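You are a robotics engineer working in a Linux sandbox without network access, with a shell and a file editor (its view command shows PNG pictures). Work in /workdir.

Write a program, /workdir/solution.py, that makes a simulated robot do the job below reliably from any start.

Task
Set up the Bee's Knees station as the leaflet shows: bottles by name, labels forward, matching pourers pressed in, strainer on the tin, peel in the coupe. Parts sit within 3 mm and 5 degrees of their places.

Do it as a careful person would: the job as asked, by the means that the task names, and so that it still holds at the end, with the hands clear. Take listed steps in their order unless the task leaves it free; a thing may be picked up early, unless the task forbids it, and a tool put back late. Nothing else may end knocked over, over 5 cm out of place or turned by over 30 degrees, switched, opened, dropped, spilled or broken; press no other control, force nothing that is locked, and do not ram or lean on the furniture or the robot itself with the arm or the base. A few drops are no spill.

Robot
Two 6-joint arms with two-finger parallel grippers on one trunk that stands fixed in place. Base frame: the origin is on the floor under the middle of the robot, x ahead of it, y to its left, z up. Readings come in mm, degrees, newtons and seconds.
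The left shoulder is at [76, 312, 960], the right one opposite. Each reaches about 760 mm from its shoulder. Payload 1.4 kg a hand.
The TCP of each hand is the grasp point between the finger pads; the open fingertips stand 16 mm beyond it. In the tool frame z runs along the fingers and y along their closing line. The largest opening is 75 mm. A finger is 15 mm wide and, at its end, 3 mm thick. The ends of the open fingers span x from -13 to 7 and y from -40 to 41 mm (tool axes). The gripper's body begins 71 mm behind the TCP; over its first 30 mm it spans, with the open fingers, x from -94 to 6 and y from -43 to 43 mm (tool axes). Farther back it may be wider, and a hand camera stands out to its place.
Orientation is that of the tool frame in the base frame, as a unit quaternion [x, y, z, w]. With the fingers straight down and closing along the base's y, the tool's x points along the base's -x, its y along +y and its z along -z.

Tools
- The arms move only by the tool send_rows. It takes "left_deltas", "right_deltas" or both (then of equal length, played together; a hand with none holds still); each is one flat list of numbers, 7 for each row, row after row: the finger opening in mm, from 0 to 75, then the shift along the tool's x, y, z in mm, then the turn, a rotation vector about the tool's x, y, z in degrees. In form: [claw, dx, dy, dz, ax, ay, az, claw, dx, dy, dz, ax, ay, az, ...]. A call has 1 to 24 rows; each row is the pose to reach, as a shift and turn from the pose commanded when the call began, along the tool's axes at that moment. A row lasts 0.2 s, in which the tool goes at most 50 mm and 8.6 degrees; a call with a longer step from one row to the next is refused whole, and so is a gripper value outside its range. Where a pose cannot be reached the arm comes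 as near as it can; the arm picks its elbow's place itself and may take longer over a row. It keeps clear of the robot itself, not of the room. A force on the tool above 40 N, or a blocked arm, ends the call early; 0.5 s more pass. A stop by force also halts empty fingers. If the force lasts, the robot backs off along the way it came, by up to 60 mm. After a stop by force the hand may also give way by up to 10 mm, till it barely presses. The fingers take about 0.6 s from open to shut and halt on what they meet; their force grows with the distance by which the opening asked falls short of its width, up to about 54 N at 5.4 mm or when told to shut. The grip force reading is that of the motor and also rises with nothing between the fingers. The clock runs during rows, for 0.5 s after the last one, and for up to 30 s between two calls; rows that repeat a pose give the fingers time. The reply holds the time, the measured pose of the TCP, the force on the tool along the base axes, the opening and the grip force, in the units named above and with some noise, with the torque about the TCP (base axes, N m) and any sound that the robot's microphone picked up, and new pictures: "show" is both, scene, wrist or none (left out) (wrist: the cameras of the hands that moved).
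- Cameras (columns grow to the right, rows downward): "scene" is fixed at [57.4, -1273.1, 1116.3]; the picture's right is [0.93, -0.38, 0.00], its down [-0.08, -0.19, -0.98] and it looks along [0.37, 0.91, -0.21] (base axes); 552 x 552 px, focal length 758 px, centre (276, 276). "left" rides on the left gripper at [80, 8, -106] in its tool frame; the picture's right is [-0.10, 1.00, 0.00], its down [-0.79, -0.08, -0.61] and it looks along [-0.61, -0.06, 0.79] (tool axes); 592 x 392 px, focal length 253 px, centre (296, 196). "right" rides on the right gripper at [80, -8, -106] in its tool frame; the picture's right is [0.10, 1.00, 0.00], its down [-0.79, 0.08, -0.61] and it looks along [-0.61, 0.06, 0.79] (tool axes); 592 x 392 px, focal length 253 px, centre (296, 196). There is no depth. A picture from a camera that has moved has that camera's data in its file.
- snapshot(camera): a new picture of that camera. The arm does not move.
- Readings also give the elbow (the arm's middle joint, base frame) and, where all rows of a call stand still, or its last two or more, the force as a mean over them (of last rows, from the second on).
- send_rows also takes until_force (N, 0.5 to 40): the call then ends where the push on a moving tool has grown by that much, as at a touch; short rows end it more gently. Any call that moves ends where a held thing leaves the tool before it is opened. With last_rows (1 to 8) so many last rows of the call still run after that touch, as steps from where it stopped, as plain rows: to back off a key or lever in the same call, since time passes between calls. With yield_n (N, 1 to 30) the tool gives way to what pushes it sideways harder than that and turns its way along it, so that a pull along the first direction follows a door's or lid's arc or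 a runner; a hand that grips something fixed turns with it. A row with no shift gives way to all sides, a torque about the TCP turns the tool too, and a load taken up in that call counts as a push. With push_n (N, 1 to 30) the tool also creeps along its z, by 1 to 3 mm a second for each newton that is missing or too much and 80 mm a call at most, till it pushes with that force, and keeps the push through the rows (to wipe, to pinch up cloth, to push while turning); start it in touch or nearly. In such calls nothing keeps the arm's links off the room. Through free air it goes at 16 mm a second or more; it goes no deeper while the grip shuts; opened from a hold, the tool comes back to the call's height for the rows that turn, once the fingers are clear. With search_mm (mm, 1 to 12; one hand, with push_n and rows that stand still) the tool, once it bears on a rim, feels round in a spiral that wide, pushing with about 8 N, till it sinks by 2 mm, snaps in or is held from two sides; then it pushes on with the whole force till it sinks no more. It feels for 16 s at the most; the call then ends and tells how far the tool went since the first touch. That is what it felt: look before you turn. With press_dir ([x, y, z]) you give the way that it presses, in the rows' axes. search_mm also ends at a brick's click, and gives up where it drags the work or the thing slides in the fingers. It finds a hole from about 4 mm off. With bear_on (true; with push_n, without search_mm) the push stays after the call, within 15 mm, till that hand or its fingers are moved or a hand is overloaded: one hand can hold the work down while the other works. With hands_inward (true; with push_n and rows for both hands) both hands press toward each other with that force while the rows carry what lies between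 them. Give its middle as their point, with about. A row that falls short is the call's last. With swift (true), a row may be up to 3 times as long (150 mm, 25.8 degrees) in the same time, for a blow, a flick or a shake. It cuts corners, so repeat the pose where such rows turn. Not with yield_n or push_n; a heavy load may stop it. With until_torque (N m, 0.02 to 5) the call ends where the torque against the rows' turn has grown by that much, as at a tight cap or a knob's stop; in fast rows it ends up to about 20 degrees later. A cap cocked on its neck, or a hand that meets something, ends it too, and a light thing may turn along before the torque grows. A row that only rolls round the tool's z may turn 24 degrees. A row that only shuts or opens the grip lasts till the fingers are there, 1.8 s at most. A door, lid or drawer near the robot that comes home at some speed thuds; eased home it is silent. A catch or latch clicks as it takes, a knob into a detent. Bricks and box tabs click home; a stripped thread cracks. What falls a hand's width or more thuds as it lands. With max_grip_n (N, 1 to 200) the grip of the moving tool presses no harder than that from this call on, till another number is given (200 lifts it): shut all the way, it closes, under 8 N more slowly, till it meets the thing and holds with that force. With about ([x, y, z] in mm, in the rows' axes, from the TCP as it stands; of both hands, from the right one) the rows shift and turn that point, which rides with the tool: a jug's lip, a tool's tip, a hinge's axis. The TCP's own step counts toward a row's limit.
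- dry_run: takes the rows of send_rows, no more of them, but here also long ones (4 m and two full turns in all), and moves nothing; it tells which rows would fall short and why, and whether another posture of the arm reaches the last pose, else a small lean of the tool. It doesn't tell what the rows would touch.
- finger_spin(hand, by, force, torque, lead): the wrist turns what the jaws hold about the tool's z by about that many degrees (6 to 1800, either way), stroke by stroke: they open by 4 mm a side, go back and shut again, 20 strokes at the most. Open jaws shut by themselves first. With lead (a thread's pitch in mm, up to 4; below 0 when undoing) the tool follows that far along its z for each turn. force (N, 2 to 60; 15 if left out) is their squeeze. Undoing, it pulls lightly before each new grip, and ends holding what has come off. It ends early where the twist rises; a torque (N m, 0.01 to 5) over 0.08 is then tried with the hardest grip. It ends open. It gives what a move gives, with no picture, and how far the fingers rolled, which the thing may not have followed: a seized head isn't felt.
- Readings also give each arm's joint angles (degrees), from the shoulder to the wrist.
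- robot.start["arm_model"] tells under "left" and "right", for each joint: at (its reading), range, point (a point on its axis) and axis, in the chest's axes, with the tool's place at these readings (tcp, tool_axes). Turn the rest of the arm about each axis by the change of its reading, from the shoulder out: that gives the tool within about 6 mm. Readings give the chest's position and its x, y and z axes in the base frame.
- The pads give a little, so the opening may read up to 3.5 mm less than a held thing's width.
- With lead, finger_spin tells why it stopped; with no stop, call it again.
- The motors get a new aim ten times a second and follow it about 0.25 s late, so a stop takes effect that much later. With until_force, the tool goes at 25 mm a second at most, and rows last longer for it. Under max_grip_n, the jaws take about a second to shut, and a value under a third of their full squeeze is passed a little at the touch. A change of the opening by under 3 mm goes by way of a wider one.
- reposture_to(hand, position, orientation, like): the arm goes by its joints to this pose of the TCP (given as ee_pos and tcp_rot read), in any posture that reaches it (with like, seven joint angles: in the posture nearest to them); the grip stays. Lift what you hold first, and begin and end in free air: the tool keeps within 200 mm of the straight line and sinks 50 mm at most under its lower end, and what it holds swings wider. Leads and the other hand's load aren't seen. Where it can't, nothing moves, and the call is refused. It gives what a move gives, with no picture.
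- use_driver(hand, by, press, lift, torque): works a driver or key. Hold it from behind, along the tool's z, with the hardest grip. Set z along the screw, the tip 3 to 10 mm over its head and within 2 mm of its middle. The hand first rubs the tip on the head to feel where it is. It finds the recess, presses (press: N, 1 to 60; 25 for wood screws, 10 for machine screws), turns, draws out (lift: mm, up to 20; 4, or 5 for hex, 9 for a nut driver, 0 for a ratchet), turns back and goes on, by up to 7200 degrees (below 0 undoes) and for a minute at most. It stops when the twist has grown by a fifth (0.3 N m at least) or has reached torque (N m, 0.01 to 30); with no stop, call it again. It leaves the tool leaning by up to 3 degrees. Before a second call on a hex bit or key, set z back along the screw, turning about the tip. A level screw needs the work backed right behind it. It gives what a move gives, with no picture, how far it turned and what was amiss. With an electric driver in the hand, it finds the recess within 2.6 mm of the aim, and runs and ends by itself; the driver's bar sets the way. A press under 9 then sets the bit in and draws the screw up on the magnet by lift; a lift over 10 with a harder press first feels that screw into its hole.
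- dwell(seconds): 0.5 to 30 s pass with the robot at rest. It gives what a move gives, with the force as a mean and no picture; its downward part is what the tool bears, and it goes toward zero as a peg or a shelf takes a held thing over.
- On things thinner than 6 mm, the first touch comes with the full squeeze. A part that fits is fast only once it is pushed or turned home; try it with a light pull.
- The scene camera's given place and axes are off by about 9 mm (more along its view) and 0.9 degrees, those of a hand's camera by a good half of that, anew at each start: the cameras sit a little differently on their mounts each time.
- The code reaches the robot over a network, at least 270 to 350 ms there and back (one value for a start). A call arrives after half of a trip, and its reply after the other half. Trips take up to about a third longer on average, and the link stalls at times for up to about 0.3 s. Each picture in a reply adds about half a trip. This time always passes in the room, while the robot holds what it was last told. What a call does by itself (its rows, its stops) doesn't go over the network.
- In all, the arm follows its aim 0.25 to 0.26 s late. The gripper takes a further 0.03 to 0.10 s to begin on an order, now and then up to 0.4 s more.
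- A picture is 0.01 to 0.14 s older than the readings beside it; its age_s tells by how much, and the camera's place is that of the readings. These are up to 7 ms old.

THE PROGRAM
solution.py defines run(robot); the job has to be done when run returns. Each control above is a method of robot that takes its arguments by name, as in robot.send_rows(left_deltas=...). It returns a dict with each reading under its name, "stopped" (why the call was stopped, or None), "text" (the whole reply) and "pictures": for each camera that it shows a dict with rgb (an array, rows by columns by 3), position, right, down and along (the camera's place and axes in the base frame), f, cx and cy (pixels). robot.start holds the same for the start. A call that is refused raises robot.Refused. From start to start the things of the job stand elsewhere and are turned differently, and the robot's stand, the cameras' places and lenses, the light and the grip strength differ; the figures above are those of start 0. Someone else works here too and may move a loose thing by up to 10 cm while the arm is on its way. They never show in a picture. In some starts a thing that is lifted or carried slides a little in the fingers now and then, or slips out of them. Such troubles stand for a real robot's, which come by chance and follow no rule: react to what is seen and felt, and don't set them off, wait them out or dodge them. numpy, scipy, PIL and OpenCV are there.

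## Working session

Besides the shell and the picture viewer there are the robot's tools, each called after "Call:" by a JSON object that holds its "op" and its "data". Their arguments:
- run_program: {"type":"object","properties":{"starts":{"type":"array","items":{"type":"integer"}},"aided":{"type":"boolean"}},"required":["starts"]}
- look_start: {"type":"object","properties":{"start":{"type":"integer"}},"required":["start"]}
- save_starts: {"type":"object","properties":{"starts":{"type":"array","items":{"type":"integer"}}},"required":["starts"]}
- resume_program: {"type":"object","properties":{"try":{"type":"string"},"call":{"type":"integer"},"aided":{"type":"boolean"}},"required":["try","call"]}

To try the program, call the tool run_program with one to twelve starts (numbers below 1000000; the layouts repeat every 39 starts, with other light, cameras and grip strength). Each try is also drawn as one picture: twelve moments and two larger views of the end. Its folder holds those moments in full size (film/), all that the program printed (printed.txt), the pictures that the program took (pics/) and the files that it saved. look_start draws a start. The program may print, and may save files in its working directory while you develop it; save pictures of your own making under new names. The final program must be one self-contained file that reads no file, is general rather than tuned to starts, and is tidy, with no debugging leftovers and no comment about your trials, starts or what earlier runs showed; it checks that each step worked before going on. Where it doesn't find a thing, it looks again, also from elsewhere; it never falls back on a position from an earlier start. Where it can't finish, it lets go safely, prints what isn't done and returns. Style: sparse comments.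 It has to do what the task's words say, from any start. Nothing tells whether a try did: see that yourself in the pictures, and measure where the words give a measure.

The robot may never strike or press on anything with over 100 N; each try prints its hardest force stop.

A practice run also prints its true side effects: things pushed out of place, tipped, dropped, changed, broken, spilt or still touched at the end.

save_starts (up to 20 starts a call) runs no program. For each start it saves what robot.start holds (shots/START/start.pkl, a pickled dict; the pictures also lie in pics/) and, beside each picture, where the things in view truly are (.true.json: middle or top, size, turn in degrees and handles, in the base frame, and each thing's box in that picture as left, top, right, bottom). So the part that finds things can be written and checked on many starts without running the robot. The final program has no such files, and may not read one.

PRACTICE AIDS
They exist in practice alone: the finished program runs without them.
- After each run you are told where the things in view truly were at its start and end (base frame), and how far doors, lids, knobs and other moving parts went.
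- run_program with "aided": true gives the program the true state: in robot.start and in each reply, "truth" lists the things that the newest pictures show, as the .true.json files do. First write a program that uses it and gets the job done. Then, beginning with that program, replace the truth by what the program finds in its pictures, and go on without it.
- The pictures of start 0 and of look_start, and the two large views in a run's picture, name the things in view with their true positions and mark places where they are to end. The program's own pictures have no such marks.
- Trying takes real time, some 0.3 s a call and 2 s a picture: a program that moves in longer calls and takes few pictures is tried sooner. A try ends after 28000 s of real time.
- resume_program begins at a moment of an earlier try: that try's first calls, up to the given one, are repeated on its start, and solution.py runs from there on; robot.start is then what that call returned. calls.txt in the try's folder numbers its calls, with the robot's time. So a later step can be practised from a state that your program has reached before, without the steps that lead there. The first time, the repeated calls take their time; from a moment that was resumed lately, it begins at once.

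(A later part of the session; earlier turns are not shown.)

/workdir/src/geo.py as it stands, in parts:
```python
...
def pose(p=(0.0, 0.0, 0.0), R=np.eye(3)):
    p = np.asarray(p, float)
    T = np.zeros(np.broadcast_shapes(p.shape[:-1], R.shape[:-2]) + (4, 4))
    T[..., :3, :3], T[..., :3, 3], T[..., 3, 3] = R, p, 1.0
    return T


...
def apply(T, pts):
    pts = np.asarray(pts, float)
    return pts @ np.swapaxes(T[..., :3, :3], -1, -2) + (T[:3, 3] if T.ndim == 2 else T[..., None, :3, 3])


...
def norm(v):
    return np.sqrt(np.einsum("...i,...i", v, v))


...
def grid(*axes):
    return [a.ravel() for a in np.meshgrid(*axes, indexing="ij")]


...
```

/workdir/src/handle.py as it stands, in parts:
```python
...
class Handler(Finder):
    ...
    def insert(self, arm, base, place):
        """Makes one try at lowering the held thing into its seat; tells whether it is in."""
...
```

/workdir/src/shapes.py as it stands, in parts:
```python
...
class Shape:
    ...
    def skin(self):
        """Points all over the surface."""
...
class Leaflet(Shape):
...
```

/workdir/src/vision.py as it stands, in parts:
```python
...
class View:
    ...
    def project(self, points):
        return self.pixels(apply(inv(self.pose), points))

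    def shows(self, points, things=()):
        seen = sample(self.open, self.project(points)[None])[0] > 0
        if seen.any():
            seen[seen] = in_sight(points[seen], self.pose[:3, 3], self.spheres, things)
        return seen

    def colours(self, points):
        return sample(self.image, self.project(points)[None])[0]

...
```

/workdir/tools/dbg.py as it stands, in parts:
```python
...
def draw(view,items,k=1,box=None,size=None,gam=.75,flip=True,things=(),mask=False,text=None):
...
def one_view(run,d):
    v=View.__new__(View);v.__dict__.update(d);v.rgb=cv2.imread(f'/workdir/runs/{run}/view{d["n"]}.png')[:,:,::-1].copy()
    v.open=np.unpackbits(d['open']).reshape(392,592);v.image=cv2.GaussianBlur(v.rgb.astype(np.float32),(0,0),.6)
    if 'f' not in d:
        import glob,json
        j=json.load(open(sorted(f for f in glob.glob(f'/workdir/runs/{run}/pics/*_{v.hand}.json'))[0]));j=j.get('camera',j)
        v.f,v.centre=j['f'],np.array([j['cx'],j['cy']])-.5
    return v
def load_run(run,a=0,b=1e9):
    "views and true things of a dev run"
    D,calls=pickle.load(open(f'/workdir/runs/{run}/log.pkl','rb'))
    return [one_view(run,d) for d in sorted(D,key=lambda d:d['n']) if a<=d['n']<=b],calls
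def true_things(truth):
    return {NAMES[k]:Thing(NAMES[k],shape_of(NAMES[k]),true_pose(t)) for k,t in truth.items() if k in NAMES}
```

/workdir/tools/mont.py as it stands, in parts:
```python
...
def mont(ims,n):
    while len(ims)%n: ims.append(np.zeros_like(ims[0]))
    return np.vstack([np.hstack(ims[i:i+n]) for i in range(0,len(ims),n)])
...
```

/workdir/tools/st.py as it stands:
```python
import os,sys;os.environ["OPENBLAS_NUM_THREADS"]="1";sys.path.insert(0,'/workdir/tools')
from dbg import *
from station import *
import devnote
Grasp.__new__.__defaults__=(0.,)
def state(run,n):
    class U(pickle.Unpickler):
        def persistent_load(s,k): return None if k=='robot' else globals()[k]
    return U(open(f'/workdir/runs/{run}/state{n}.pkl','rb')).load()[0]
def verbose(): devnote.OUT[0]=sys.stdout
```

```bash
cd /workdir; grep -n "search peel\|search dish" runs/041_start63/notes.txt | head -30 | cut -c1-120; cat > /tmp/t8.py <<'E'
import sys;sys.path.insert(0,'/workdir/tools')
from st import *
run='041_start63';s=state(run,192);V=load_run(run,0,192)[0][14:]
T=true_things(V[-1].truth)
j=T['dish'];print(j.pose[:3,3],T['peel'].pose[:3,3])
ims=[]
for v in V:
    k=v.shows(apply(j.pose,j.shape.skin()),[t for t in T.values() if t is not j]).mean()
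    if k>.3: ims.append(draw(v,[(j.shape,s.things['dish'].pose)],box='auto',size=240,text=str(v.n)));print(v.n,k,v.truth['lemon peel curl']['centre'])
cv2.imwrite('v/a.png',mont(ims,5))
E
python /tmp/t8.py; grep -n "class Peel" -A48 src/shapes.py
```

```text
138:  search dish [ 477.1 -530.6  739.5] 0.0 0.03 q 0.89 0.86 106.55 160.0 4
154:  search peel [473.8 -68.4 766.8] 84.11 121.77 q 0.22 0.15 25.01 153.5 3
161:  search peel [470.4 -70.5 759. ] 91.18 37.71 q 0.23 0.13 40.35 218.0 4
162:  search peel [ 320.8 -197.2  774.7] 6.43 40.43 q 0.1 0.01 21.59 270.0 4
163:  search peel [ 577.3 -434.6  759. ] 23.46 6.59 q 0.09 0.01 8.97 122.5 2
164:  search peel [ 313.7 -240.5  759.6] 110.02 125.58 q 0.15 0.05 18.31 154.0 4
165:  search peel [ 565.  -414.7  743.6] 123.34 1.16 q 0.27 0.04 17.25 98.5 4
201:  search peel [470.2 -70.4 759.5] 91.21 37.59 q 0.23 0.15 38.29 209.5 4
209:  search peel [465.7 -63.7 757.8] 73.24 0.34 q 0.1 0.08 19.53 200.0 4
210:  search peel [ 324.2 -203.1  752.4] 79.79 24.86 q 0.36 0.18 64.68 227.5 4
622:  search peel [ 475.8 -352.4  747.9] 144.49 43.33 q 0.13 0.12 27.45 257.0 4
629:  search peel [ 470.2 -367.1  750.4] 147.49 79.39 q 0.09 0.03 18.55 267.5 4
630:  search peel [ 521.2 -387.3  771.3] 160.74 9.07 q 0.03 0.02 5.28 222.5 3
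631:  search peel [ 457.2 -379.1  795.4] 85.09 78.72 q 0.11 0.1 20.71 227.5 3
638:  search peel [ 464.6 -382.2  806.3] 56.64 157.94 q 0.08 0.07 25.06 324.0 4
639:  search peel [ 346.7 -366.6  773.2] 117.24 80.14 q 0.07 0.04 19.82 316.0 4
640:  search peel [ 479.7 -380.5  795.7] 146.91 115.77 q 0.06 0.04 17.44 300.0 4
670:  search peel [469.5 -62.3 766.7] 156.6 10.59 q 0.14 0.1 34.73 296.0 4
678:  search peel [463.  -63.  762.5] 110.25 4.49 q 0.15 0.03 31.34 304.0 4
679:  search peel [464.1 -97.6 760.8] 91.3 1.16 q 0.18 0.09 40.34 268.0 4
680:  search peel [ 315.5 -206.1  760.7] -1.24 18.62 q 0.09 0.06 17.23 226.5 4
681:  search peel [ 313.4 -255.1  739.4] 6.09 30.51 q 0.14 0.0 21.62 198.5 3
682:  search peel [ 548.4 -426.7  746.6] 11.88 0.41 q 0.43 0.33 14.42 52.0 4
689:  search peel [ 558.4 -429.7  767.7] 28.76 1.14 q 0.08 0.0 8.67 189.5 3
719:  search peel [ 568.3 -415.5  739. ] 8.77 0.65 q 0.08 0.01 7.88 183.0 3
727:  search peel [ 577.9 -397.8  751.8] 117.08 88.63 q 0.06 0.03 8.11 162.5 4
728:  search peel [ 565.7 -434.7  743.4] 1.98 30.47 q 0.06 0.03 10.53 280.0 4
729:  search peel [ 508.  -136.8  776.9] 88.94 79.98 q 0.09 0.05 5.58 78.5 3
730:  search peel [ 594.4 -434.1  749. ] 19.06 23.21 q 0.13 0.0 14.33 165.5 4
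731:  search peel [365.9 375.7 757.2] 101.11 42.51 q 0.25 0.19 3.6 21.5 2
[ 473. -536.  740.] [ 471. -537.  744.]
58 1.0 [471.0, -537.0, 752.0]
61 0.96875 [471.0, -537.0, 752.0]
64 0.96875 [471.0, -537.0, 752.0]
68 0.96875 [471.0, -537.0, 752.0]
71 0.9375 [471.0, -537.0, 752.0]
74 1.0 [471.0, -537.0, 752.0]
77 0.96875 [471.0, -537.0, 752.0]
107 0.3125 [471.0, -537.0, 752.0]
111 0.375 [471.0, -537.0, 752.0]
131 0.53125 [471.0, -537.0, 752.0]
136 0.9375 [471.0, -537.0, 752.0]
139 0.96875 [471.0, -537.0, 752.0]
142 1.0 [471.0, -537.0, 752.0]
145 0.9375 [471.0, -537.0, 752.0]
148 0.96875 [471.0, -537.0, 752.0]
154 0.96875 [471.0, -537.0, 752.0]
189 0.90625 [471.0, -537.0, 752.0]
452:class Peel(Shape):
453-    """A strip wound about x. Its roll about that axis is kept as the winding's phase."""
454-    bounds = ((-16, -8, 0), (16, 8, 16))
455-    period, colour, spot = 180, (49, 0.6, 1.4), (0, 0, 13)
456-    squeeze, push = 4, 1.0
457-    approach, lift, hover, depth = 80.0, 70.0, 58.0, 0.0
458-    steep, slack, wobble, size_error = 0.9, 3.2, np.array([8, 2]), 0.04
459-    WIND, phase = (7.35, 12.8, 4.8, 1.7, -272.0), 3.0
460-    ZEST = np.array([-0.35, -0.25, 0.6])
461-
462-    def tumbled(self):
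463-        yaw, roll, shift = grid(AROUND[:18:2], AROUND[::4], np.arange(-8, 9, 4))
464-        return self.turn(pose(R=rot("z", yaw)) @ pose(np.outer(shift, (1, 0, 0))), rot("x", roll))
465-
466-    def settle(self, T):
467-        roll = np.arctan2(T[2, 1], T[2, 2]) / RAD
468-        self.phase -= roll
469-        return self.turn(T, rot("x", -roll))
470-
471-    def edges(self, eye):
472-        (r, reach, widest, taper, sweep), phase = self.WIND, self.phase
473-        u = np.linspace(-0.97, 0.97, 44)
474-        a, half = (sweep * u + phase) * RAD, widest - taper * u[:, None] ** 2
475-        radial, x = np.c_[0 * a, np.sin(a), np.cos(a)], np.tile((1.0, 0, 0), (len(u), 1))
476-        P, along = reach * u[:, None] * x + r * radial + 8 * UP, unit(reach / (sweep * RAD) * x + r * np.cross(radial, x))
477-        ray = unit(eye - P)
478-        face = (radial * ray).sum(1)
479-        rows = []
480-        for side in (x, -x):
481-            through = P + half * side - (2 * r * face / (1.001 - ray[:, 0] ** 2))[:, None] * ray
482-            turn = np.arctan2(through[:, 1], through[:, 2] - 8) / RAD - phase - sweep * through[:, 0] / reach
483-            hidden = (face < 0) & (np.abs(wrap(turn) * reach / sweep) < widest) & (np.abs(through[:, 0]) < self.half[0])
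484-            rows.append(crease((P + half * side, along, side), eye, np.outer(face > 0, self.ZEST))[~hidden])
485-        for i in np.flatnonzero(face[1:] * face[:-1] < 0):
486-            share = face[i] / (face[i] - face[i + 1])
487-            at, out = (v[i] + share * (v[i + 1] - v[i]) for v in (P, radial))
488-            rows.append(edge_rows(at + 0.5 * out + np.outer((-2.5, 0, 2.5), x[0]), np.tile(out, (3, 1)), self.ZEST, 1.5))
489-        return np.vstack(rows)
490-
491-    def gap(self, p):
492-        return box_gap(np.stack([p[..., 0], np.hypot(p[..., 1], p[..., 2] - 8)], -1), (0, 7.7), (15.5, 0.3))
493-
494-    def grasps(self):
495-        heading, tilt = grid((0.0, 180.0), (-15, 0, 10, 20, 30, 40))
496-        return grasp_table((pinches(heading, tilt, 2.5), 24, 15, np.abs(tilt - 5) / 60),
497-                           (pinches(heading + 90, tilt, 3.0), 40, 30, 1.5 + np.abs(tilt - 5) / 60))
```

View /workdir/v/a.png

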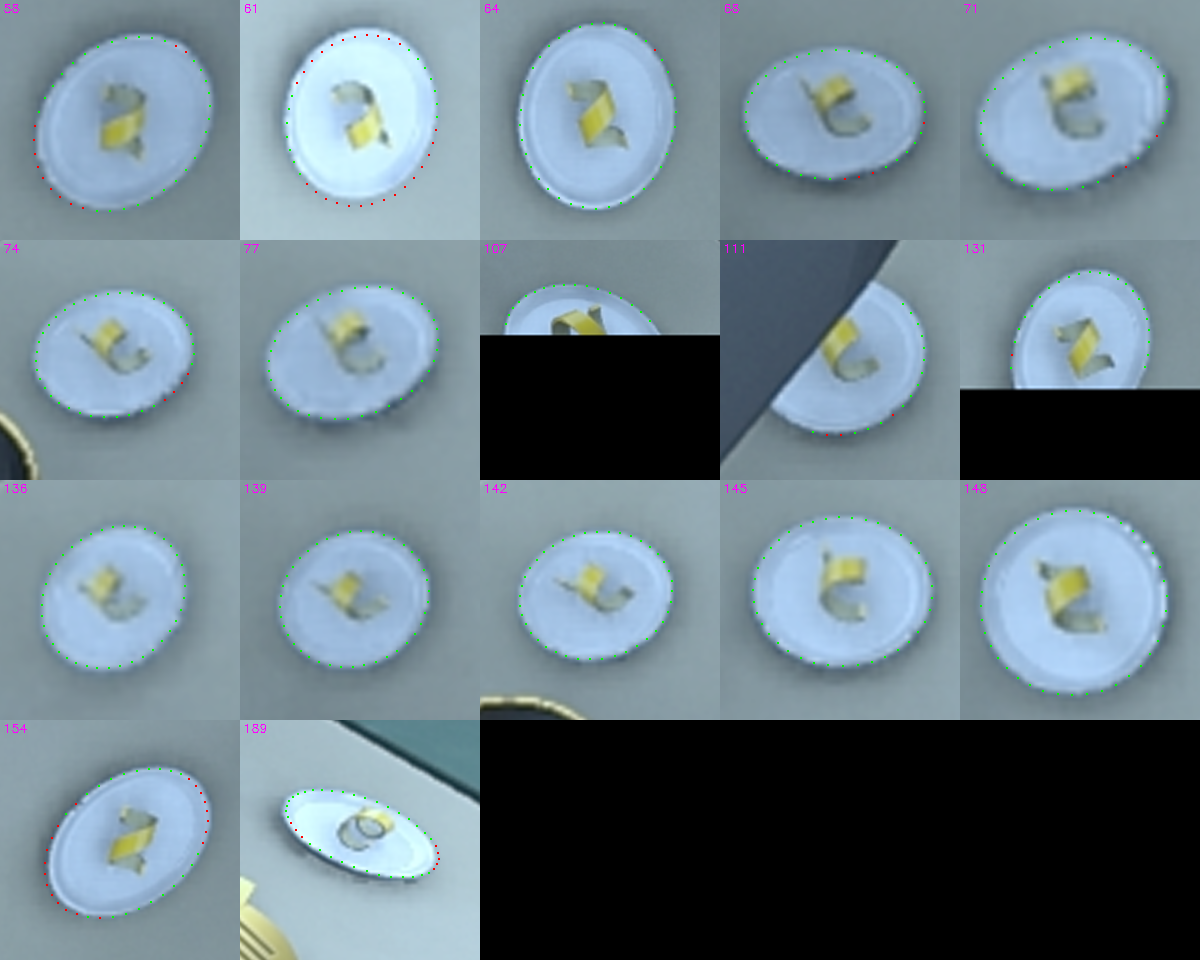

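```bash
cd /workdir; cat src/vision.py; grep -n "colour" src/*.py | cut -c1-190
```

```text
from shapes import *
# ---------------------------------------------------------------- fitting shapes to pictures


def lever(d):
    """Carries a nudge over to a point that lies d away."""
    L = np.eye(6)
    L[:3, 3:] = np.cross(np.eye(3), d).T * RAD
    return L


def sample(image, uv):
    uv = np.clip(uv, -9999, 9999).astype(np.float32)
    return cv2.remap(image, uv[..., 0], uv[..., 1], cv2.INTER_LINEAR, borderMode=cv2.BORDER_REPLICATE)


class Thing:
    def __init__(self, name, shape, T=None):
        self.name, self.shape, self.pose = name, shape, T
        self.doubt, self.shunned, self.fast = 0.0, [], False

    def middle(self):
        return apply(self.pose, self.shape.middle)

    def gap(self, points, within):
        """Distance of points from the thing; exact only where it is less than within."""
        p = apply(inv(self.pose), points)
        gap = box_gap(p, self.shape.middle, self.shape.half)
        near = gap < within
        if near.any():
            gap[near] = np.maximum(gap[near], self.shape.gap(p[near]))
        return gap

    def hides(self, points, eye):
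        back = inv(self.pose)
        p = apply(back, points)
        ray = apply(back, eye) - p
        length = norm(ray)
        ray = ray / length[:, None] + 1e-9
        ends = (np.array(self.shape.bounds)[:, None] - p) / ray
        first, last = np.maximum(ends.min(0).max(1), 3.0), np.minimum(ends.max(0).min(1), length)
        hit = last > first
        if hit.any():
            t = np.linspace(first[hit], last[hit], 24)
            gap = self.shape.gap(p[hit] + t[..., None] * ray[hit])
            hit[hit] = (gap < np.minimum(t[1] - t[0], 2.0) / 2).any(0)
        return hit


def in_sight(points, eye, spheres, things):
    ray, centres = points - eye, spheres[:, :3] - eye
    length, ray = norm(ray)[:, None], unit(ray)

    def passes(centres, radii):
        along = ray @ centres.T
        t = np.clip(along, 0, length)
        return (centres ** 2).sum(1) - 2 * t * along + t * t > radii ** 2

    seen = passes(centres, spheres[:, 3] + 2.5).all(1)
    for thing in things:
        near = seen & ~passes(thing.middle()[None] - eye, norm(thing.shape.half))[:, 0]
        if near.any():
            seen[near] = ~thing.hides(points[near], eye)
    return seen


class View:
    """A picture, the camera's pose and its covariance, and the parts of the robot that block the sight."""

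    def __init__(self, picture, T, cov, own, spheres):
        self.rgb, self.pose, self.cov, self.spheres = picture["rgb"], T, cov, spheres
        self.f, self.centre = picture["f"], np.array([picture["cx"], picture["cy"]]) - 0.5
        self.open = np.zeros(self.rgb.shape[:2], np.uint8)
        self.open[3:-3, 3:-3] = 1
        for corners in own:
            cv2.fillConvexPoly(self.open, cv2.convexHull(np.int32(self.pixels(corners) + 0.5)), 0)
        self.open = cv2.erode(self.open, np.ones((5, 5), np.uint8))
        self.image = cv2.GaussianBlur(self.rgb.astype(np.float32), (0, 0), 0.6)

    def pixels(self, local):
        return local[..., :2] / np.maximum(local[..., 2:], 1e-3) * self.f + self.centre

    def project(self, points):
        return self.pixels(apply(inv(self.pose), points))

    def shows(self, points, things=()):
        seen = sample(self.open, self.project(points)[None])[0] > 0
        if seen.any():
            seen[seen] = in_sight(points[seen], self.pose[:3, 3], self.spheres, things)
        return seen

    def colours(self, points):
        return sample(self.image, self.project(points)[None])[0]

    def from_above(self, image, corner, step, size, z):
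        """An image of this view laid on a level plane, with rows along x and columns along y."""
        K = np.array([[self.f, 0, self.centre[0]], [0, self.f, self.centre[1]], [0, 0, 1]])
        H = K @ inv(self.pose)[:3] @ [[0, step, corner[0]], [step, 0, corner[1]], [0, 0, z], [0, 0, 1]]
        return cv2.warpPerspective(image, H, (size[1], size[0]), flags=cv2.INTER_LINEAR | cv2.WARP_INVERSE_MAP)


class Trace:
    """How much a picture looks like an edge, at half-pixel steps across each edge point of a shape."""

    def __init__(self, view, shape, T, cov, things, reach=None):
        self.view = view
        rows = shape.edges(apply(inv(T), view.pose[:3, 3]))
        rows = rows[view.shows(apply(T, rows[:, :3]), things)] if len(rows) else rows
        P, m, contrast = apply(T, rows[:, :3]), rows[:, 3:6] @ T[:3, :3].T, rows[:, 6:9]
        self.rows, self.weight = rows, rows[:, 9]
        if not len(rows):
            return
        local, n = apply(inv(view.pose), P), (m @ view.pose[:3, :3])[:, :2]
        self.J = np.c_[m, np.cross(P - T[:3, 3], m) * RAD] * (view.f / local[:, 2] / norm(n))[:, None]
        L, depth = lever(T[:3, 3] - view.pose[:3, 3]), np.r_[P.mean(0) - view.pose[:3, 3], 0, 0, 0] * shape.size_error
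        self.cov = L @ view.cov @ L.T + np.outer(depth, depth) + 1e-6 * np.eye(6)
        sigma = np.sqrt(((self.J @ (cov + self.cov)) * self.J).sum(1))
        self.reach = reach or int(min(2.5 * np.percentile(sigma, 90) + 5, 60))
        self.steps = np.arange(-self.reach, self.reach + 0.1, 0.5)
        self.uv, self.n = view.pixels(local), unit(n)
        wide = np.arange(-self.reach - 0.5, self.reach + 0.6, 0.5)
        at, side = self.uv[:, None] + wide[:, None] * self.n[:, None], self.n[:, None, ::-1] * (1.4, -1.4)
        before, middle, after = (sample(view.image, at + k * side) for k in (-1, 0, 1))
        colour = (before + middle + after) / 3
        change, skew = colour[:, 2:] - colour[:, :-2], norm(after - before)[:, 1:-1] / 4.8
        signed = np.maximum((change * unit(contrast)[:, None]).sum(2), 0)
        self.strength = np.where(contrast.any(1)[:, None], signed, norm(change)) / 1.73
        floor = 2.0 + 0.02 * colour[:, 1:-1].mean(2)
        self.edge = self.strength ** 2 / (self.strength ** 2 + floor ** 2 + 6 * skew ** 2)

    def agreement(self, nudges, blur):
        """Evidence for each nudge of the shape, over what the clutter round it gives."""
        near = ndimage.gaussian_filter1d(ndimage.maximum_filter1d(self.edge, 2 * int(blur) + 1), 1.5 * blur)
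        near = near - 0.7 * ndimage.uniform_filter1d(near, 2 * int(5 * blur + 6) + 1)
        near[:, [0, -1]] = 0
        index = np.clip(2 * (nudges @ self.J.T + self.reach) + 0.5, 0, len(self.steps) - 1).astype(int)
        return near[np.arange(len(near)), index] @ self.weight

    def match(self, x, sigma):
        """The edges nearest to the nudged shape, and how far each is trusted."""
        a, b, c = self.strength[:, :-2], self.strength[:, 1:-1], self.strength[:, 2:]
        at = self.steps[1:-1] + np.clip(0.25 * (a - c) / np.minimum(a - 2 * b + c, -1e-6), -0.25, 0.25)
        trust = ((b >= a) & (b > c)) * self.edge[:, 1:-1] / (1 + ((at - (self.J @ x)[:, None]) / sigma) ** 2 / 3) ** 2
        best = np.arange(len(at)), (trust * np.sqrt(b)).argmax(1)
        return at[best], trust[best] * self.weight


class Fit:
    """The pose of a shape that suits some views best, near a guess with a covariance."""

    def __init__(self, shape, guess, cov, views, things=(), rounds=3):
        self.pose, self.cov, self.seen, self.quality, self.evidence = guess, cov, 0.0, 0.0, 0.0
        root = np.linalg.cholesky(cov)
        for scale in (1.0, 0.3, 0.0)[:rounds]:
            traces = [Trace(view, shape, self.pose, cov * scale ** 2, things) for view in views]
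            self.traces = [t for t in traces if len(t.weight) > 5]
            if not self.traces:
                self.seen = self.quality = self.evidence = 0.0
                return
            mean = offset(self.pose, guess)
            x = self.search(mean, root, scale) if scale else np.zeros(6)
            self.pose = nudge(self.pose, self.polish(x, mean, np.linalg.inv(cov)))

    def search(self, mean, root, scale):
        J = np.vstack([t.J for t in self.traces]) @ root
        power, axes = np.linalg.eigh(J.T @ J / len(J))
        pixels, basis = np.sqrt(np.maximum(power, 1e-9)), root @ axes
        gain = min(1.0, 150 / sum(t.weight.sum() for t in self.traces))
        slack = [np.sqrt(((t.J @ t.cov) * t.J).sum(1).mean()) for t in self.traces]
        centre, best = np.linalg.solve(basis, mean), np.zeros((1, 6))
        blur, width = 0.6, np.full(6, scale)
        while np.prod(np.maximum(1.5 * scale * pixels / blur, 1)) > 1200:
            blur *= 1.2
        while True:
            z = best[RNG.integers(len(best), size=1200)] + RNG.normal(size=(1200, 6)) * width
            z = np.vstack([best, z])
            score = sum(t.agreement(z @ basis.T, max(blur, 0.7 * s)) for t, s in zip(self.traces, slack))
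            best = z[np.argsort(0.5 * ((z - centre) ** 2).sum(1) - gain * score)[:20]]
            if blur < 0.55:
                return basis @ best[0]
            width, blur = np.minimum(width * 0.8, blur / pixels), max(blur * 0.65, 0.5)

    def polish(self, x, mean, prior):
        own = np.zeros((len(self.traces), 6))
        for sigma in (1.3, 1.0, 0.8, 0.6, 0.5, 0.5):
            parts, found = [], 0.0
            for t, e in zip(self.traces, own):
                at, trust = t.match(x + e, sigma)
                found, t.trust = found + trust.sum(), trust
                trust = trust / sigma ** 2 / max(1.0, trust.sum() / 60)
                H = t.J.T @ (trust[:, None] * t.J)
                fade = np.linalg.inv(np.eye(6) + H @ t.cov)
                parts.append((fade @ H, fade @ t.J.T @ (trust * at)))
            self.cov = np.linalg.inv(prior + sum(H for H, _ in parts))
            x = self.cov @ (prior @ mean + sum(b for _, b in parts))
            own = [t.cov @ (b - H @ x) for t, (H, b) in zip(self.traces, parts)]
        self.cov = (self.cov + self.cov.T) / 2
        self.seen = sum(t.weight.sum() for t in self.traces)
        self.quality = found / self.seen
        self.evidence = sum(t.agreement(x + e, 0.6) for t, e in zip(self.traces, own))
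        return x

    def completeness(self):
        """The share of edges that was found in the worse half, upper or lower, of the shape."""
        if not self.traces:
            return 0.0
        z, weight, trust = np.vstack([np.c_[t.rows[:, 2], t.weight, t.trust] for t in self.traces]).T
        return min(trust[half].sum() / weight[half].sum() for half in np.array_split(np.argsort(z), 2))


def best_fit(*terms):
    """The search is random, so a fit is tried more than once."""
    return max((Fit(*terms) for _ in range(3)), key=lambda fit: fit.evidence)
src/find.py:37:def colour_guesses(shape, views, corner, size, level):
src/find.py:38:    (wanted, full, blur), zs, score = shape.colour, level + np.arange(12, 45, 5), 0.0
src/find.py:48:    """The colour of a patch against that of another, as log ratios of red to green and of green to blue."""
src/find.py:54:        logs.append(np.log(np.median(view.colours(points[seen]), 0) + 5))
src/find.py:120:            poses = outline_guesses(stance, *where) if thing.shape.outline else colour_guesses(thing.shape, *where)
src/shapes.py:10:    """Edge points: place, normal of the sight plane, colour change along it (zero for any), weight."""
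src/shapes.py:301:        self.colour, self.spot = (hue, saturation, 4.5), (0, 0, 26)
src/shapes.py:455:    period, colour, spot = 180, (49, 0.6, 1.4), (0, 0, 13)
src/vision.py:92:    def colours(self, points):
src/vision.py:124:        colour = (before + middle + after) / 3
src/vision.py:125:        change, skew = colour[:, 2:] - colour[:, :-2], norm(after - before)[:, 1:-1] / 4.8
src/vision.py:128:        floor = 2.0 + 0.02 * colour[:, 1:-1].mean(2)
```

```bash
cd /workdir; grep -n "class Board" -A42 src/shapes.py; grep -n "class Dish" -A14 src/shapes.py; grep -n "class Leaflet" -A18 src/shapes.py
```

```text
188:class Board(Shape):
189-    bounds = ((-150, -100, 0), (150, 100, 24))
190-    TOP, FLOOR, BACK, FRONT, PLATES = 24.0, 10.0, 56.0, -50.0, 12.0
191-    COLUMNS, RADII = (-95.0, 0.0, 95.0), (30.1, 21.3, 35.3)
192-    INKS = ((0.6, -0.6, 0.0), (-0.3, -0.4, 0.5), (-0.6, 0.0, 0.4))
193-    outline, size_error = oblong(0, 0, 150, 100, TOP, 12), 0.0
194-
195-    def __init__(self):
196-        super().__init__()
197-        self.curves = [(self.outline, LIGHTER, 1.0, (-2, 0)), (self.outline, -LIGHTER, 1.0, (0.15, 2)),
198-                       (oblong(0, 0, 150, 100, 0, 12), LIGHTER, 0.7, (0.15, 2))]
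199-        for z, contrast, weight in ((self.TOP, -LIGHTER, 1.0), (self.FLOOR, LIGHTER, 0.4)):
200-            walls = [oblong(x, self.BACK, 27.5, 27.5, z, 9, True) for x in self.COLUMNS]
201-            walls += [ring(r, z, 24, (x, self.FRONT), inward=True) for x, r in zip(self.COLUMNS, self.RADII)]
202-            self.curves.append(([np.vstack(w) for w in zip(*walls)], contrast, weight, (0.3, 2)))
203-        self.curves += [(oblong(x, self.PLATES, 34.2, 8.9, self.TOP, 10), ink, 0.6, (-2, 2))
204-                        for x, ink in zip(self.COLUMNS, self.INKS)]
205-
206-    def edges(self, eye):
207-        return np.vstack([crease(curve, eye, *rest) for curve, *rest in self.curves])
208-
209-    def gap(self, p):
210-        i = np.clip(np.round(p[..., 0] / 95) + 1, 0, 2).astype(int)
211-        x = p[..., 0] - np.take(self.COLUMNS, i)
212-        pocket = np.minimum(np.maximum(np.abs(x), np.abs(p[..., 1] - self.BACK)) - 27.5,
213-                            np.hypot(x, p[..., 1] - self.FRONT) - np.take(self.RADII, i))
214-        return np.maximum(box_gap(p, self.middle, self.half), -np.maximum(pocket, self.FLOOR - p[..., 2]))
215-
216-
217-class Holder(Shape):
218-    bounds = ((-25, -95, 0), (25, 95, 24))
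219-    HOLES, SEAT = (-70.0, 0.0, 70.0), 6.0
220-    outline, period = oblong(0, 0, 25, 95, 24), 180
221-
222-    def edges(self, eye):
223-        return np.vstack([crease(self.outline, eye, LIGHTER, facing=(-2, 0)),
224-                          crease(oblong(0, 0, 25, 95, 0), eye, LIGHTER, facing=(0, 2))])
225-
226-    def gap(self, p):
227-        hole = np.hypot(p[..., 0], wrap(p[..., 1], 70.0)) - 10.5
228-        return np.maximum(box_gap(p, self.middle, self.half), -hole)
229-
230-
441:class Dish(Shape):
442-    bounds = ((-32, -32, 0), (32, 32, 8))
443-    round = True
444-    FLOOR = 3.5
445-    outline = ring(32.1, 7.6, 40)
446-    gap = Turned([(0, 0), (24, 0), (32, 6), (32, 8), (22, FLOOR), (0, FLOOR)])
447-
448-    def edges(self, eye):
449-        return crease(self.outline, eye, (0, -0.3, -0.7))
450-
451-
452-class Peel(Shape):
453-    """A strip wound about x. Its roll about that axis is kept as the winding's phase."""
454-    bounds = ((-16, -8, 0), (16, 8, 16))
455-    period, colour, spot = 180, (49, 0.6, 1.4), (0, 0, 13)
231:class Leaflet(Shape):
232-    bounds = ((-210, -97, 0), (210, 97, 266))
233-    FACE = pose([0, -96, 3], rot("x", 62))
234-
235-    def edges(self, eye):
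236-        def on_face(corners, **how):
237-            return strokes(apply(self.FACE, corners), self.FACE[:3, 2], 14, **how)
238-        sides = [on_face(c, closed=False) for c in ([(210, 0, 0), (210, 297, 0), (-210, 297, 0), (-210, 0, 0)],
239-                                                    [(-210, 0, 0), (210, 0, 0)])]
240-        return np.vstack([crease(sides[0], eye), crease(sides[1], eye, -LIGHTER)])
241-
242-    def gap(self, p):
243-        face = apply(inv(self.FACE), p)[..., 2]
244-        back = (p[..., 1] - 97 + 0.19 * p[..., 2]) * 0.98
245-        return np.maximum(box_gap(p, self.middle, self.half), np.maximum(face, back))
246-
247-
248-class Bottle(Shape):
249-    bounds = ((-27, -27, 0), (27, 27, 170))
```

```bash
cd /workdir; sed -n 290,345p src/shapes.py; cat > /tmp/t10.py <<'E'
import sys,glob,re;sys.path.insert(0,'/workdir/tools')
from st import *
out=[];done=set()
for r in sorted(glob.glob('/workdir/runs/0[234]*'))[::-1]:
    st=int(r.split('start')[1]);run=r.split('/')[-1]
    if st in done: continue
    try: D,calls=pickle.load(open(r+'/log.pkl','rb'))
    except Exception: continue
    if not calls or calls[0][0]!=1 or len(D)<28: continue
    del calls
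    done.add(st)
    D=sorted(D,key=lambda d:d['n'])[10:30]
    for d in D:
        try: v=one_view(run,d)
        except Exception: continue
        T=true_things(v.truth)
        own=(v.open==0);own[:8]=own[-8:]=0;own[:,:8]=own[:,-8:]=0
        own=cv2.erode(own.astype(np.uint8),np.ones((15,15),np.uint8))>0
        rec=dict(st=st,hand=v.hand,own=np.median(v.image[own],0),all=v.image[v.open>0].mean(0))
        for n,t in T.items():
            oth=[o for o in T.values() if o is not t]
            if n=='peel' or 'pourer' in n:
                p=apply(t.pose,[t.shape.spot])
                if v.shows(p,oth)[0] and norm(p[0]-v.pose[:3,3])<450:
                    u,w=np.int32(v.project(p)[0]);k=8
                    c=v.image[max(w-k,0):w+k,max(u-k,0):u+k].reshape(-1,3)
                    ch={'peel':c[:,0]+c[:,1]-2*c[:,2],'yellow':c[:,0]+c[:,1]-2*c[:,2],'green':c[:,1]-c[:,0],'orange':c[:,0]-c[:,2]}[n.split()[0]]
                    rec[n]=np.median(c[np.argsort(-ch)[:16 if n=='peel' else 90]],0)
            if n in('board','leaflet'):
                p=apply(t.pose,np.column_stack(grid(np.arange(-140,141,20),(-92,92,-5),24))) if n=='board' else apply(t.pose@Leaflet.FACE,np.column_stack(grid(np.arange(-200,201,25),np.arange(10,290,25),0)))
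                k=v.shows(p,oth)
                if k.mean()>.3:
                    c=v.colours(p[k]);rec[n]=np.median(c,0)
        out.append(rec)
pickle.dump(out,open('/tmp/cols.pkl','wb'));print(len(done))
E
time python /tmp/t10.py
```

```text
class Pourer(Shape):
    bounds = ((-18, -15, 0), (15, 15, 83))
    approach, lift, hover, depth = 80.0, 34.0, 26.0, 18.0
    size_error, fronts = 0.012, [(1, 0, 0), (-1, 0, 0)]
    PLUG = 18.0
    PROFILE = [(8.0, 0), (8.8, 17.9), (15.0, 18), (15.0, 30.7), (12.5, 34.1)]
    SPOUT = np.array([(0, 34, 5.1), (0, 55, 4.2), (-4.2, 67, 3.45), (-13.9, 81.3, 2.6)])
    turned = Turned([(0, 0)] + PROFILE + [(0, 34)])

    def __init__(self, hue, saturation):
        super().__init__()
        self.colour, self.spot = (hue, saturation, 4.5), (0, 0, 26)

    def tumbled(self, n=70):
        """Turns that tip it evenly every way, as far as onto its side."""
        k, spin = grid(np.arange(n), AROUND[::9])
        R = rot("z", k * 137.5) @ rot("y", np.arccos(0.97 - 1.2 * k / n) / RAD) @ rot("z", spin)
        return pose(self.spot, R) @ inv(pose(self.spot))

    def spout(self, z):
        x, height, r = self.SPOUT.T
        return np.stack([np.interp(z, height, x), 0 * z, z], -1), np.interp(z, height, r)

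    def edges(self, eye):
        z = np.arange(38, 81, 2.5)
        P, r = self.spout(z)
        along = unit(self.spout(z + 1)[0] - self.spout(z - 1)[0])
        across = np.tile(norm(np.cross(along, unit(eye - P))) > 0.3, 2)
        low, high, top = self.PROFILE[2:]
        x, height, radius = self.SPOUT[-1]
        mouth = [part @ rot("y", np.arcsin(along[-1, 0]) / RAD).T for part in ring(radius, 0, 12)]
        mouth[0] += (x, 0, height)
        rows = np.vstack([tube((P, along, np.cross(along, eye - P)), eye, r)[across],
                          crease(mouth, eye, facing=(-2 if along[-1] @ unit(eye - P[-1]) > 0.3 else 0, 2)),
                          contour(self.PROFILE, [3, 6, 9, 12, 15], eye, LIGHTER, 0.6),
                          contour(self.PROFILE, np.arange(20, 29, 2), eye, weight=1.5),
                          crease(ring(*low, 28), eye, facing=(-2 if eye[2] < 10 else 0.05, 2)),
                          crease(ring(*high, 28), eye, facing=(-0.75, 0)),
                          crease(ring(*high, 28), eye, weight=0.4, facing=(0, 2)),
                          crease(ring(*top, 20), eye, weight=0.6, facing=(-2, -0.75)),
                          crease(ring(*self.PROFILE[0], 12), eye, weight=0.6, facing=(0.2, 2) if eye[2] > 0 else (-2, 0))])
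        return past_disc(past_disc(rows, eye, low[0] - 0.3, low[1] + 0.5), eye, high[0] - 0.3, high[1] - 0.5)

    def gap(self, p):
        centre, r = self.spout(np.clip(p[..., 2], 34, 81))
        return np.minimum(self.turned(p), norm(p - centre) - r)

    def grasps(self):
        heading, tilt = grid(AROUND, np.r_[-140:-49:10, -20, 0, 15, 30:141:10])
        on_spout = (np.abs(np.sin(heading * RAD)) > 0.8) & (np.abs(tilt - 15) < 50)
        lowest = self.PLUG + np.interp(np.abs(tilt), (50, 90), (4, 1.5))
        collar, cost, tip = pinches(heading, tilt, lowest, pad=(1, 0, 9)), np.abs(tilt - 35) / 90, (1, 0, 12)
        return grasp_table((collar, 50, 29, cost + on_spout), (collar, 38, 29, cost + 2 * on_spout + 1),
                           (pinches(heading, tilt, lowest, pad=tip), 38, 29, cost + 2 * on_spout + 5),
                           (pinches(*grid(AROUND, np.r_[-140:-89:10, 130, 140]), 0.5, pad=tip), 38, 17, 9),
                           (pinches(*grid(AROUND, (-60, -50, -40, 80, 90, 100)), 40, pad=tip), 22, 9, 12))
49
real	0m48.523s
user	0m35.660s
sys	0m1.332s
```

```bash
cd /workdir; cat > /tmp/t11.py <<'E'
import pickle,numpy as np,cv2,collections
np.set_printoptions(suppress=True,linewidth=200,precision=2)
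out=pickle.load(open('/tmp/cols.pkl','rb'))
G=collections.defaultdict(list)
for r in out: G[r['st'],r['hand']].append(r)
def hs(c):
    h=cv2.cvtColor(np.float32(c/255)[None,None],cv2.COLOR_RGB2HSV)[0,0];return (h[0]+60)%360-60,h[1]
def nz(c): return c/np.exp(np.log(c).mean())
for ref in (None,'own','all','board','leaflet'):
    W={k:nz(np.exp(np.mean([np.log(r[ref]+.5) for r in g if ref in r],0))) if ref and any(ref in r for r in g) else None for k,g in G.items()}
    m=np.exp(np.mean([np.log(w) for w in W.values() if w is not None],0)) if ref else 1
    print(ref,m)
    for n in ('peel','yellow pourer','green pourer','orange pourer'):
        rows=[]
        for k,g in G.items():
            w=W[k]/m if W[k] is not None else 1
            x=[hs(r[n]/w) for r in g if n in r]
            if len(x)>2: rows.append((*np.median(x,0),k[0]))
        a=np.array(rows);print('   ',n,len(a),'hue',np.percentile(a[:,0],[0,5,50,95,100]),a[:,0].std().round(1),'sat',np.percentile(a[:,1],[0,5,50,100]),a[:,1].std().round(3),a[a[:,2]==63])
E
python /tmp/t11.py; grep -n "Pourer(" src/station.py
```

```text
None 1
    peel 26 hue [42.42 45.88 49.01 51.99 53.71] 2.3 sat [0.22 0.45 0.69 0.81] 0.124 []
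    yellow pourer 36 hue [45.18 46.53 50.65 55.19 65.25] 3.3 sat [0.61 0.69 0.76 0.81] 0.039 [[65.25  0.7  63.  ]]
    green pourer 42 hue [145.33 150.53 157.29 166.85 173.51] 4.8 sat [0.41 0.44 0.51 0.6 ] 0.043 [[173.51   0.6   63.  ]]
    orange pourer 34 hue [14.66 15.66 18.35 21.3  25.19] 1.9 sat [0.13 0.52 0.66 0.76] 0.105 [[21.78  0.56 63.  ]]
own [0.95 0.98 1.07]
    peel 26 hue [45.56 46.63 48.35 50.72 51.77] 1.3 sat [0.15 0.47 0.7  0.77] 0.129 []
    yellow pourer 36 hue [47.73 48.82 50.15 51.65 52.07] 1.0 sat [0.65 0.69 0.77 0.81] 0.032 [[47.73  0.78 63.  ]]
    green pourer 42 hue [154.7  154.97 157.37 160.39 162.03] 1.6 sat [0.43 0.46 0.51 0.59] 0.033 [[157.24   0.49  63.  ]]
    orange pourer 34 hue [15.88 16.   18.29 19.75 26.7 ] 1.8 sat [0.13 0.53 0.66 0.75] 0.103 [[17.66  0.7  63.  ]]
all [1.01 1.   0.98]
    peel 26 hue [47.25 47.65 49.31 50.5  50.95] 0.9 sat [0.2  0.45 0.69 0.78] 0.122 []
    yellow pourer 36 hue [49.6  49.99 51.05 51.95 52.36] 0.6 sat [0.65 0.69 0.76 0.81] 0.03 [[50.89  0.76 63.  ]]
    green pourer 42 hue [154.7  155.61 158.2  160.87 162.94] 1.8 sat [0.42 0.45 0.52 0.59] 0.035 [[162.94   0.52  63.  ]]
    orange pourer 34 hue [15.91 16.34 18.36 20.07 29.96] 2.3 sat [0.1  0.52 0.66 0.74] 0.105 [[18.06  0.67 63.  ]]
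board [1.13 0.98 0.91]
    peel 26 hue [34.44 40.96 51.96 54.8  54.97] 4.8 sat [0.27 0.45 0.67 0.76] 0.109 []
    yellow pourer 36 hue [42.99 44.85 51.98 56.02 56.62] 3.6 sat [0.68 0.7  0.75 0.79] 0.027 [[50.54  0.78 63.  ]]
    green pourer 42 hue [152.08 154.47 159.53 165.72 169.09] 3.7 sat [0.34 0.42 0.53 0.6 ] 0.056 [[154.42   0.52  63.  ]]
    orange pourer 34 hue [ 10.51  12.57  19.21  20.96 103.38] 14.7 sat [0.04 0.5  0.64 0.73] 0.114 [[19.51  0.7  63.  ]]
leaflet [0.99 1.   1.02]
    peel 26 hue [46.79 47.28 48.98 50.02 50.46] 0.9 sat [0.19 0.45 0.69 0.77] 0.124 []
    yellow pourer 36 hue [48.62 49.7  50.99 51.65 51.69] 0.7 sat [0.66 0.69 0.76 0.81] 0.03 [[50.24  0.77 63.  ]]
    green pourer 42 hue [155.02 155.33 157.79 159.68 160.78] 1.3 sat [0.43 0.45 0.51 0.58] 0.034 [[159.57   0.51  63.  ]]
    orange pourer 34 hue [16.37 16.64 18.52 20.06 31.73] 2.5 sat [0.1  0.53 0.66 0.75] 0.105 [[18.41  0.68 63.  ]]
16:            "green pourer": Pourer(158, 0.4), "yellow pourer": Pourer(50, 0.7), "orange pourer": Pourer(16, 0.6), "peel": Peel()}
```

```bash
cd /workdir; cat src/arm.py; grep -h "search peel" runs/03[3458]_*/notes.txt runs/041_*/notes.txt | sed 's/.* q //' | awk '$1>0.3{printf "%s/%s ",$1,$2}'
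```

```text
from body import *
# ---------------------------------------------------------------- driving an arm

Shot = namedtuple("Shot", "hand q play load mount width spheres picture")


def to_chart(q):
    """Joint angles with the wrist's replaced by heading, bank and tilt: lines in these keep a load upright."""
    wrist = np.stack([q[..., 1:4].sum(-1) - 180, q[..., 4], q[..., 5]], -1)
    u = np.concatenate([q[..., :3], Rot.from_euler("YXZ", wrist, True).as_euler("ZXY", True)], -1)
    u[..., 3] = q[..., 5] + wrap(u[..., 3] - q[..., 5])
    return u


def from_chart(u):
    q = np.concatenate([u[..., :3], Rot.from_euler("ZXY", u[..., 3:], True).as_euler("YXZ", True)], -1)
    q[..., 3] += 180 - q[..., 1] - q[..., 2]
    return q


class Arm:
    """Poses given to and taken from an arm are true ones; joint angles are as the motors read them."""
    STIFFNESS = np.array([80.0, 70.0, 95.0, 10.0, 10.0, 10.0]) * RAD
    MOST_LAG = np.array([1.0, 1.4, 1.2, 2.2, 1.2, 1.2])

    def __init__(self, robot, hand, calibration):
        self.robot, self.hand, self.calibration = robot, hand, calibration
        self.command = self.reading(robot.start)
        self.given_mount = inv(self.command) @ camera_pose(robot.start["pictures"][hand])
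        self.q = ik(hand, self.command)[0]
        self.width, self.claw = robot.start[hand + "_grip_width"], 75.0
        self.lag, self.play, self.adrift, self.sounds = np.zeros(6), 0.0, False, ""
        self.held, self.hold, self.load = None, None, 0.0
        self.near, self.grasp, self.source, self.dropped = None, None, None, None
        self.target, self.trail = self.tool(), np.zeros((0, 6))

    def reading(self, reply):
        return pose(reply[self.hand + "_ee_pos"], Rot.from_quat(reply[self.hand + "_tcp_rot"]).as_matrix())

    def read(self, reply):
        q = ik(self.hand, self.reading(reply))[0]
        self.play = np.clip(self.play + (q[0] - self.q[0]) / 0.11, -1, 1)
        self.sounds += reply.get("heard", "")
        self.q, self.width = q, reply[self.hand + "_grip_width"]
        self.carry()

    def carry(self):
        if self.held:
            self.held.pose = self.tool() @ self.hold

    def tool(self, q=None):
        return self.calibration.tool(self.hand, self.q if q is None else q, self.play, self.load)

    def mount(self):
        return self.given_mount @ self.calibration.mount(self.hand)

    def solve(self, T, passes=3):
        q, room = ik(self.hand, T)
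        for _ in range(passes):
            q, room = ik(self.hand, links(self.hand, q)[-1] @ inv(self.tool(q)) @ T)
        return q, room

    def spheres(self):
        return np.column_stack(arm_spheres(self.hand, self.q, self.tool(), self.width))

    def give(self, q, point, force):
        """How far the joints must be told to go beyond q for a point of the tool to push with a force."""
        p = (links(self.hand, q + 0.01 * np.eye(7, 6, -1))[-1] @ np.append(point, 1.0))[:, :3]
        return (p[1:] - p[0]) @ force * 0.1 / RAD / self.STIFFNESS

    def braced(self, q):
        """The joint angles to ask for, so that the arm stands at q under its load."""
        return q + self.give(q, apply(self.hold, self.held.shape.middle), 9.81 * self.load * UP) if self.held else q

    def send(self, path, wanted=None, **options):
        poses = links(self.hand, np.array(path))[-1]
        steps = inv(self.command) @ poses
        rows = np.c_[np.full(len(steps), self.claw), steps[:, :3, 3], logrot(steps[:, :3, :3])]
        try:
            reply = self.robot.send_rows(**{self.hand + "_deltas": rows.ravel().tolist()}, **options)
        except self.robot.Refused as refusal:
            raise Trouble(f"a move was refused: {refusal}") from None
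        self.read(reply)
        self.command = poses[-1]
        fault = reply["stopped"] or next((key for key in reply if "out of reach" in key), None)
        thing = self.held
        if thing and self.width < 0.4 * self.grasp.width:
            self.held, self.dropped, self.load = None, thing, 0.0
        elif wanted is not None and norm(offset(links(self.hand, wanted)[-1], self.reading(reply))[:3]) > 15 + 30 * self.load:
            fault = fault or "it is off its way"
        if fault:
            self.command, self.target, self.lag, self.adrift = self.reading(reply), self.tool(), np.zeros(6), True
        if thing is not self.held:
            raise Slip(f"the {thing.name} slipped out of the fingers")
        if fault:
            raise Trouble(f"the {self.hand} arm stopped: {fault}")

    def travel(self, nodes):
        """Goes through free air, from node to node of a route."""
        if self.adrift:
            try:
                self.read(self.robot.reposture_to(hand=self.hand, position=self.command[:3, 3].tolist(),
                                                  orientation=Rot.from_matrix(self.command[:3, :3]).as_quat().tolist()))
                self.adrift = False
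            except self.robot.Refused:
                pass
        (shift, turn), self.trail = (24.0, 6.0) if self.held else (38.0, 7.5), nodes[:-1]
        for a, b in zip(nodes, nodes[1:]):
            poses = links(self.hand, from_chart(np.linspace(a, b, 31)))[-1]
            steps = offset(poses[:-1], poses[1:])
            done = np.r_[0, np.maximum(norm(steps[:, :3]) / shift, norm(steps[:, 3:]) / turn).cumsum()]
            ends = np.linspace(0, done[-1], int(done[-1] / 20) + 2)
            for begin, end in zip(ends, ends[1:]):
                rows = np.arange(int(end - begin) + 4) + 1
                speed = np.minimum(np.minimum(rows, rows[::-1]) / 4, 1)
                share = np.interp(begin + (end - begin) * speed.cumsum() / speed.sum(), done, np.linspace(0, 1, 31))
                path = from_chart(a + np.outer(share, b - a))
                self.send([self.braced(q) for q in path], path[-1])
        self.lag, self.target = np.zeros(6), self.tool(from_chart(nodes[-1]))

    def step(self, T, learn=(1, 1, 1, 1, 1, 1), point=(0, 0, 0), push=0.0):
        """Goes straight to T and learns how the soft joints lag; returns how far a point of the tool is from its aim."""
        (begin, end), room = self.solve(np.array([self.target, T]))
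        if room[1] < -1:
            raise Trouble(f"the {self.hand} arm cannot reach")
        first, last = ik(self.hand, self.command)[0], self.braced(end) + self.lag + self.give(end, point, -push * UP)
        way = offset(self.command, links(self.hand, last)[-1])
        rows = int(max(norm(way[:3]) / 10, norm(way[3:]) / 3)) + 1
        share = np.arange(1, rows + 1)[:, None] / rows
        straight = self.solve(nudge(self.target, share * offset(self.target, T)))[0]
        self.send(straight + (1 - share) * (first - begin) + share * (last - end))
        self.target, tool = T, self.tool()
        miss = offset(tool @ pose(point), T @ pose(point))
        wanted = self.solve(nudge(tool @ pose(point), miss * learn) @ inv(pose(point)))[0]
        self.lag = np.clip(self.lag + 0.55 * (wanted - self.q), -self.MOST_LAG, self.MOST_LAG)
        note("   step", T[:3, 3], "miss", miss, "lag", self.lag, "push", push, FORCE.get(self.hand))
        return miss

    def height_over(self, place):
        return (self.held.pose - place)[2, 3]

    def move_held(self, T, learn, push):
        return self.step(T @ inv(self.hold), learn, self.hold[:3, 3], push)

    def glide(self, T, within=0.7, point=(0, 0, 0)):
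        for _ in range(7):
            miss = self.step(T, point=point)
            if norm(miss * (1, 1, 0.5, 0.7, 0.7, 0.4)) < within:
                return
        if norm(miss[:3]) > within + 3:
            raise Trouble(f"the {self.hand} hand is held up")

    def set_claw(self, opening, **options):
        self.claw = opening
        self.send([ik(self.hand, self.command)[0]] * 3, **options)

    def snapshot(self, other):
        reply = self.robot.dwell(seconds=0.5)
        self.read(reply)
        picture = self.robot.snapshot(camera=self.hand)["pictures"][self.hand]
        mount = inv(self.reading(reply)) @ camera_pose(picture)
        return Shot(self.hand, self.q, self.play, self.load, mount, self.width, other.spheres(), picture)
0.4/0.37 0.4/0.4 0.39/0.35 0.44/0.4 0.38/0.35 0.48/0.48 0.46/0.42 0.4/0.37 0.45/0.45 0.38/0.34 0.38/0.38 0.43/0.41 0.41/0.41 0.44/0.42 0.45/0.43 0.4/0.39 0.48/0.47 0.46/0.46 0.45/0.44 0.47/0.43 0.42/0.4 0.45/0.44 0.53/0.52 0.51/0.5 0.44/0.44 0.44/0.43 0.47/0.44 0.45/0.41 0.43/0.38 0.4/0.38 0.34/0.33 0.39/0.37 0.44/0.4 0.42/0.4 0.41/0.41 0.43/0.39 0.45/0.44 0.37/0.37 0.41/0.41 0.43/0.43 0.48/0.46 0.4/0.38 0.35/0.31 0.47/0.45 0.5/0.49 0.49/0.45 0.36/0.34 0.39/0.38 0.37/0.35 0.45/0.38 0.36/0.18 0.43/0.33 
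```

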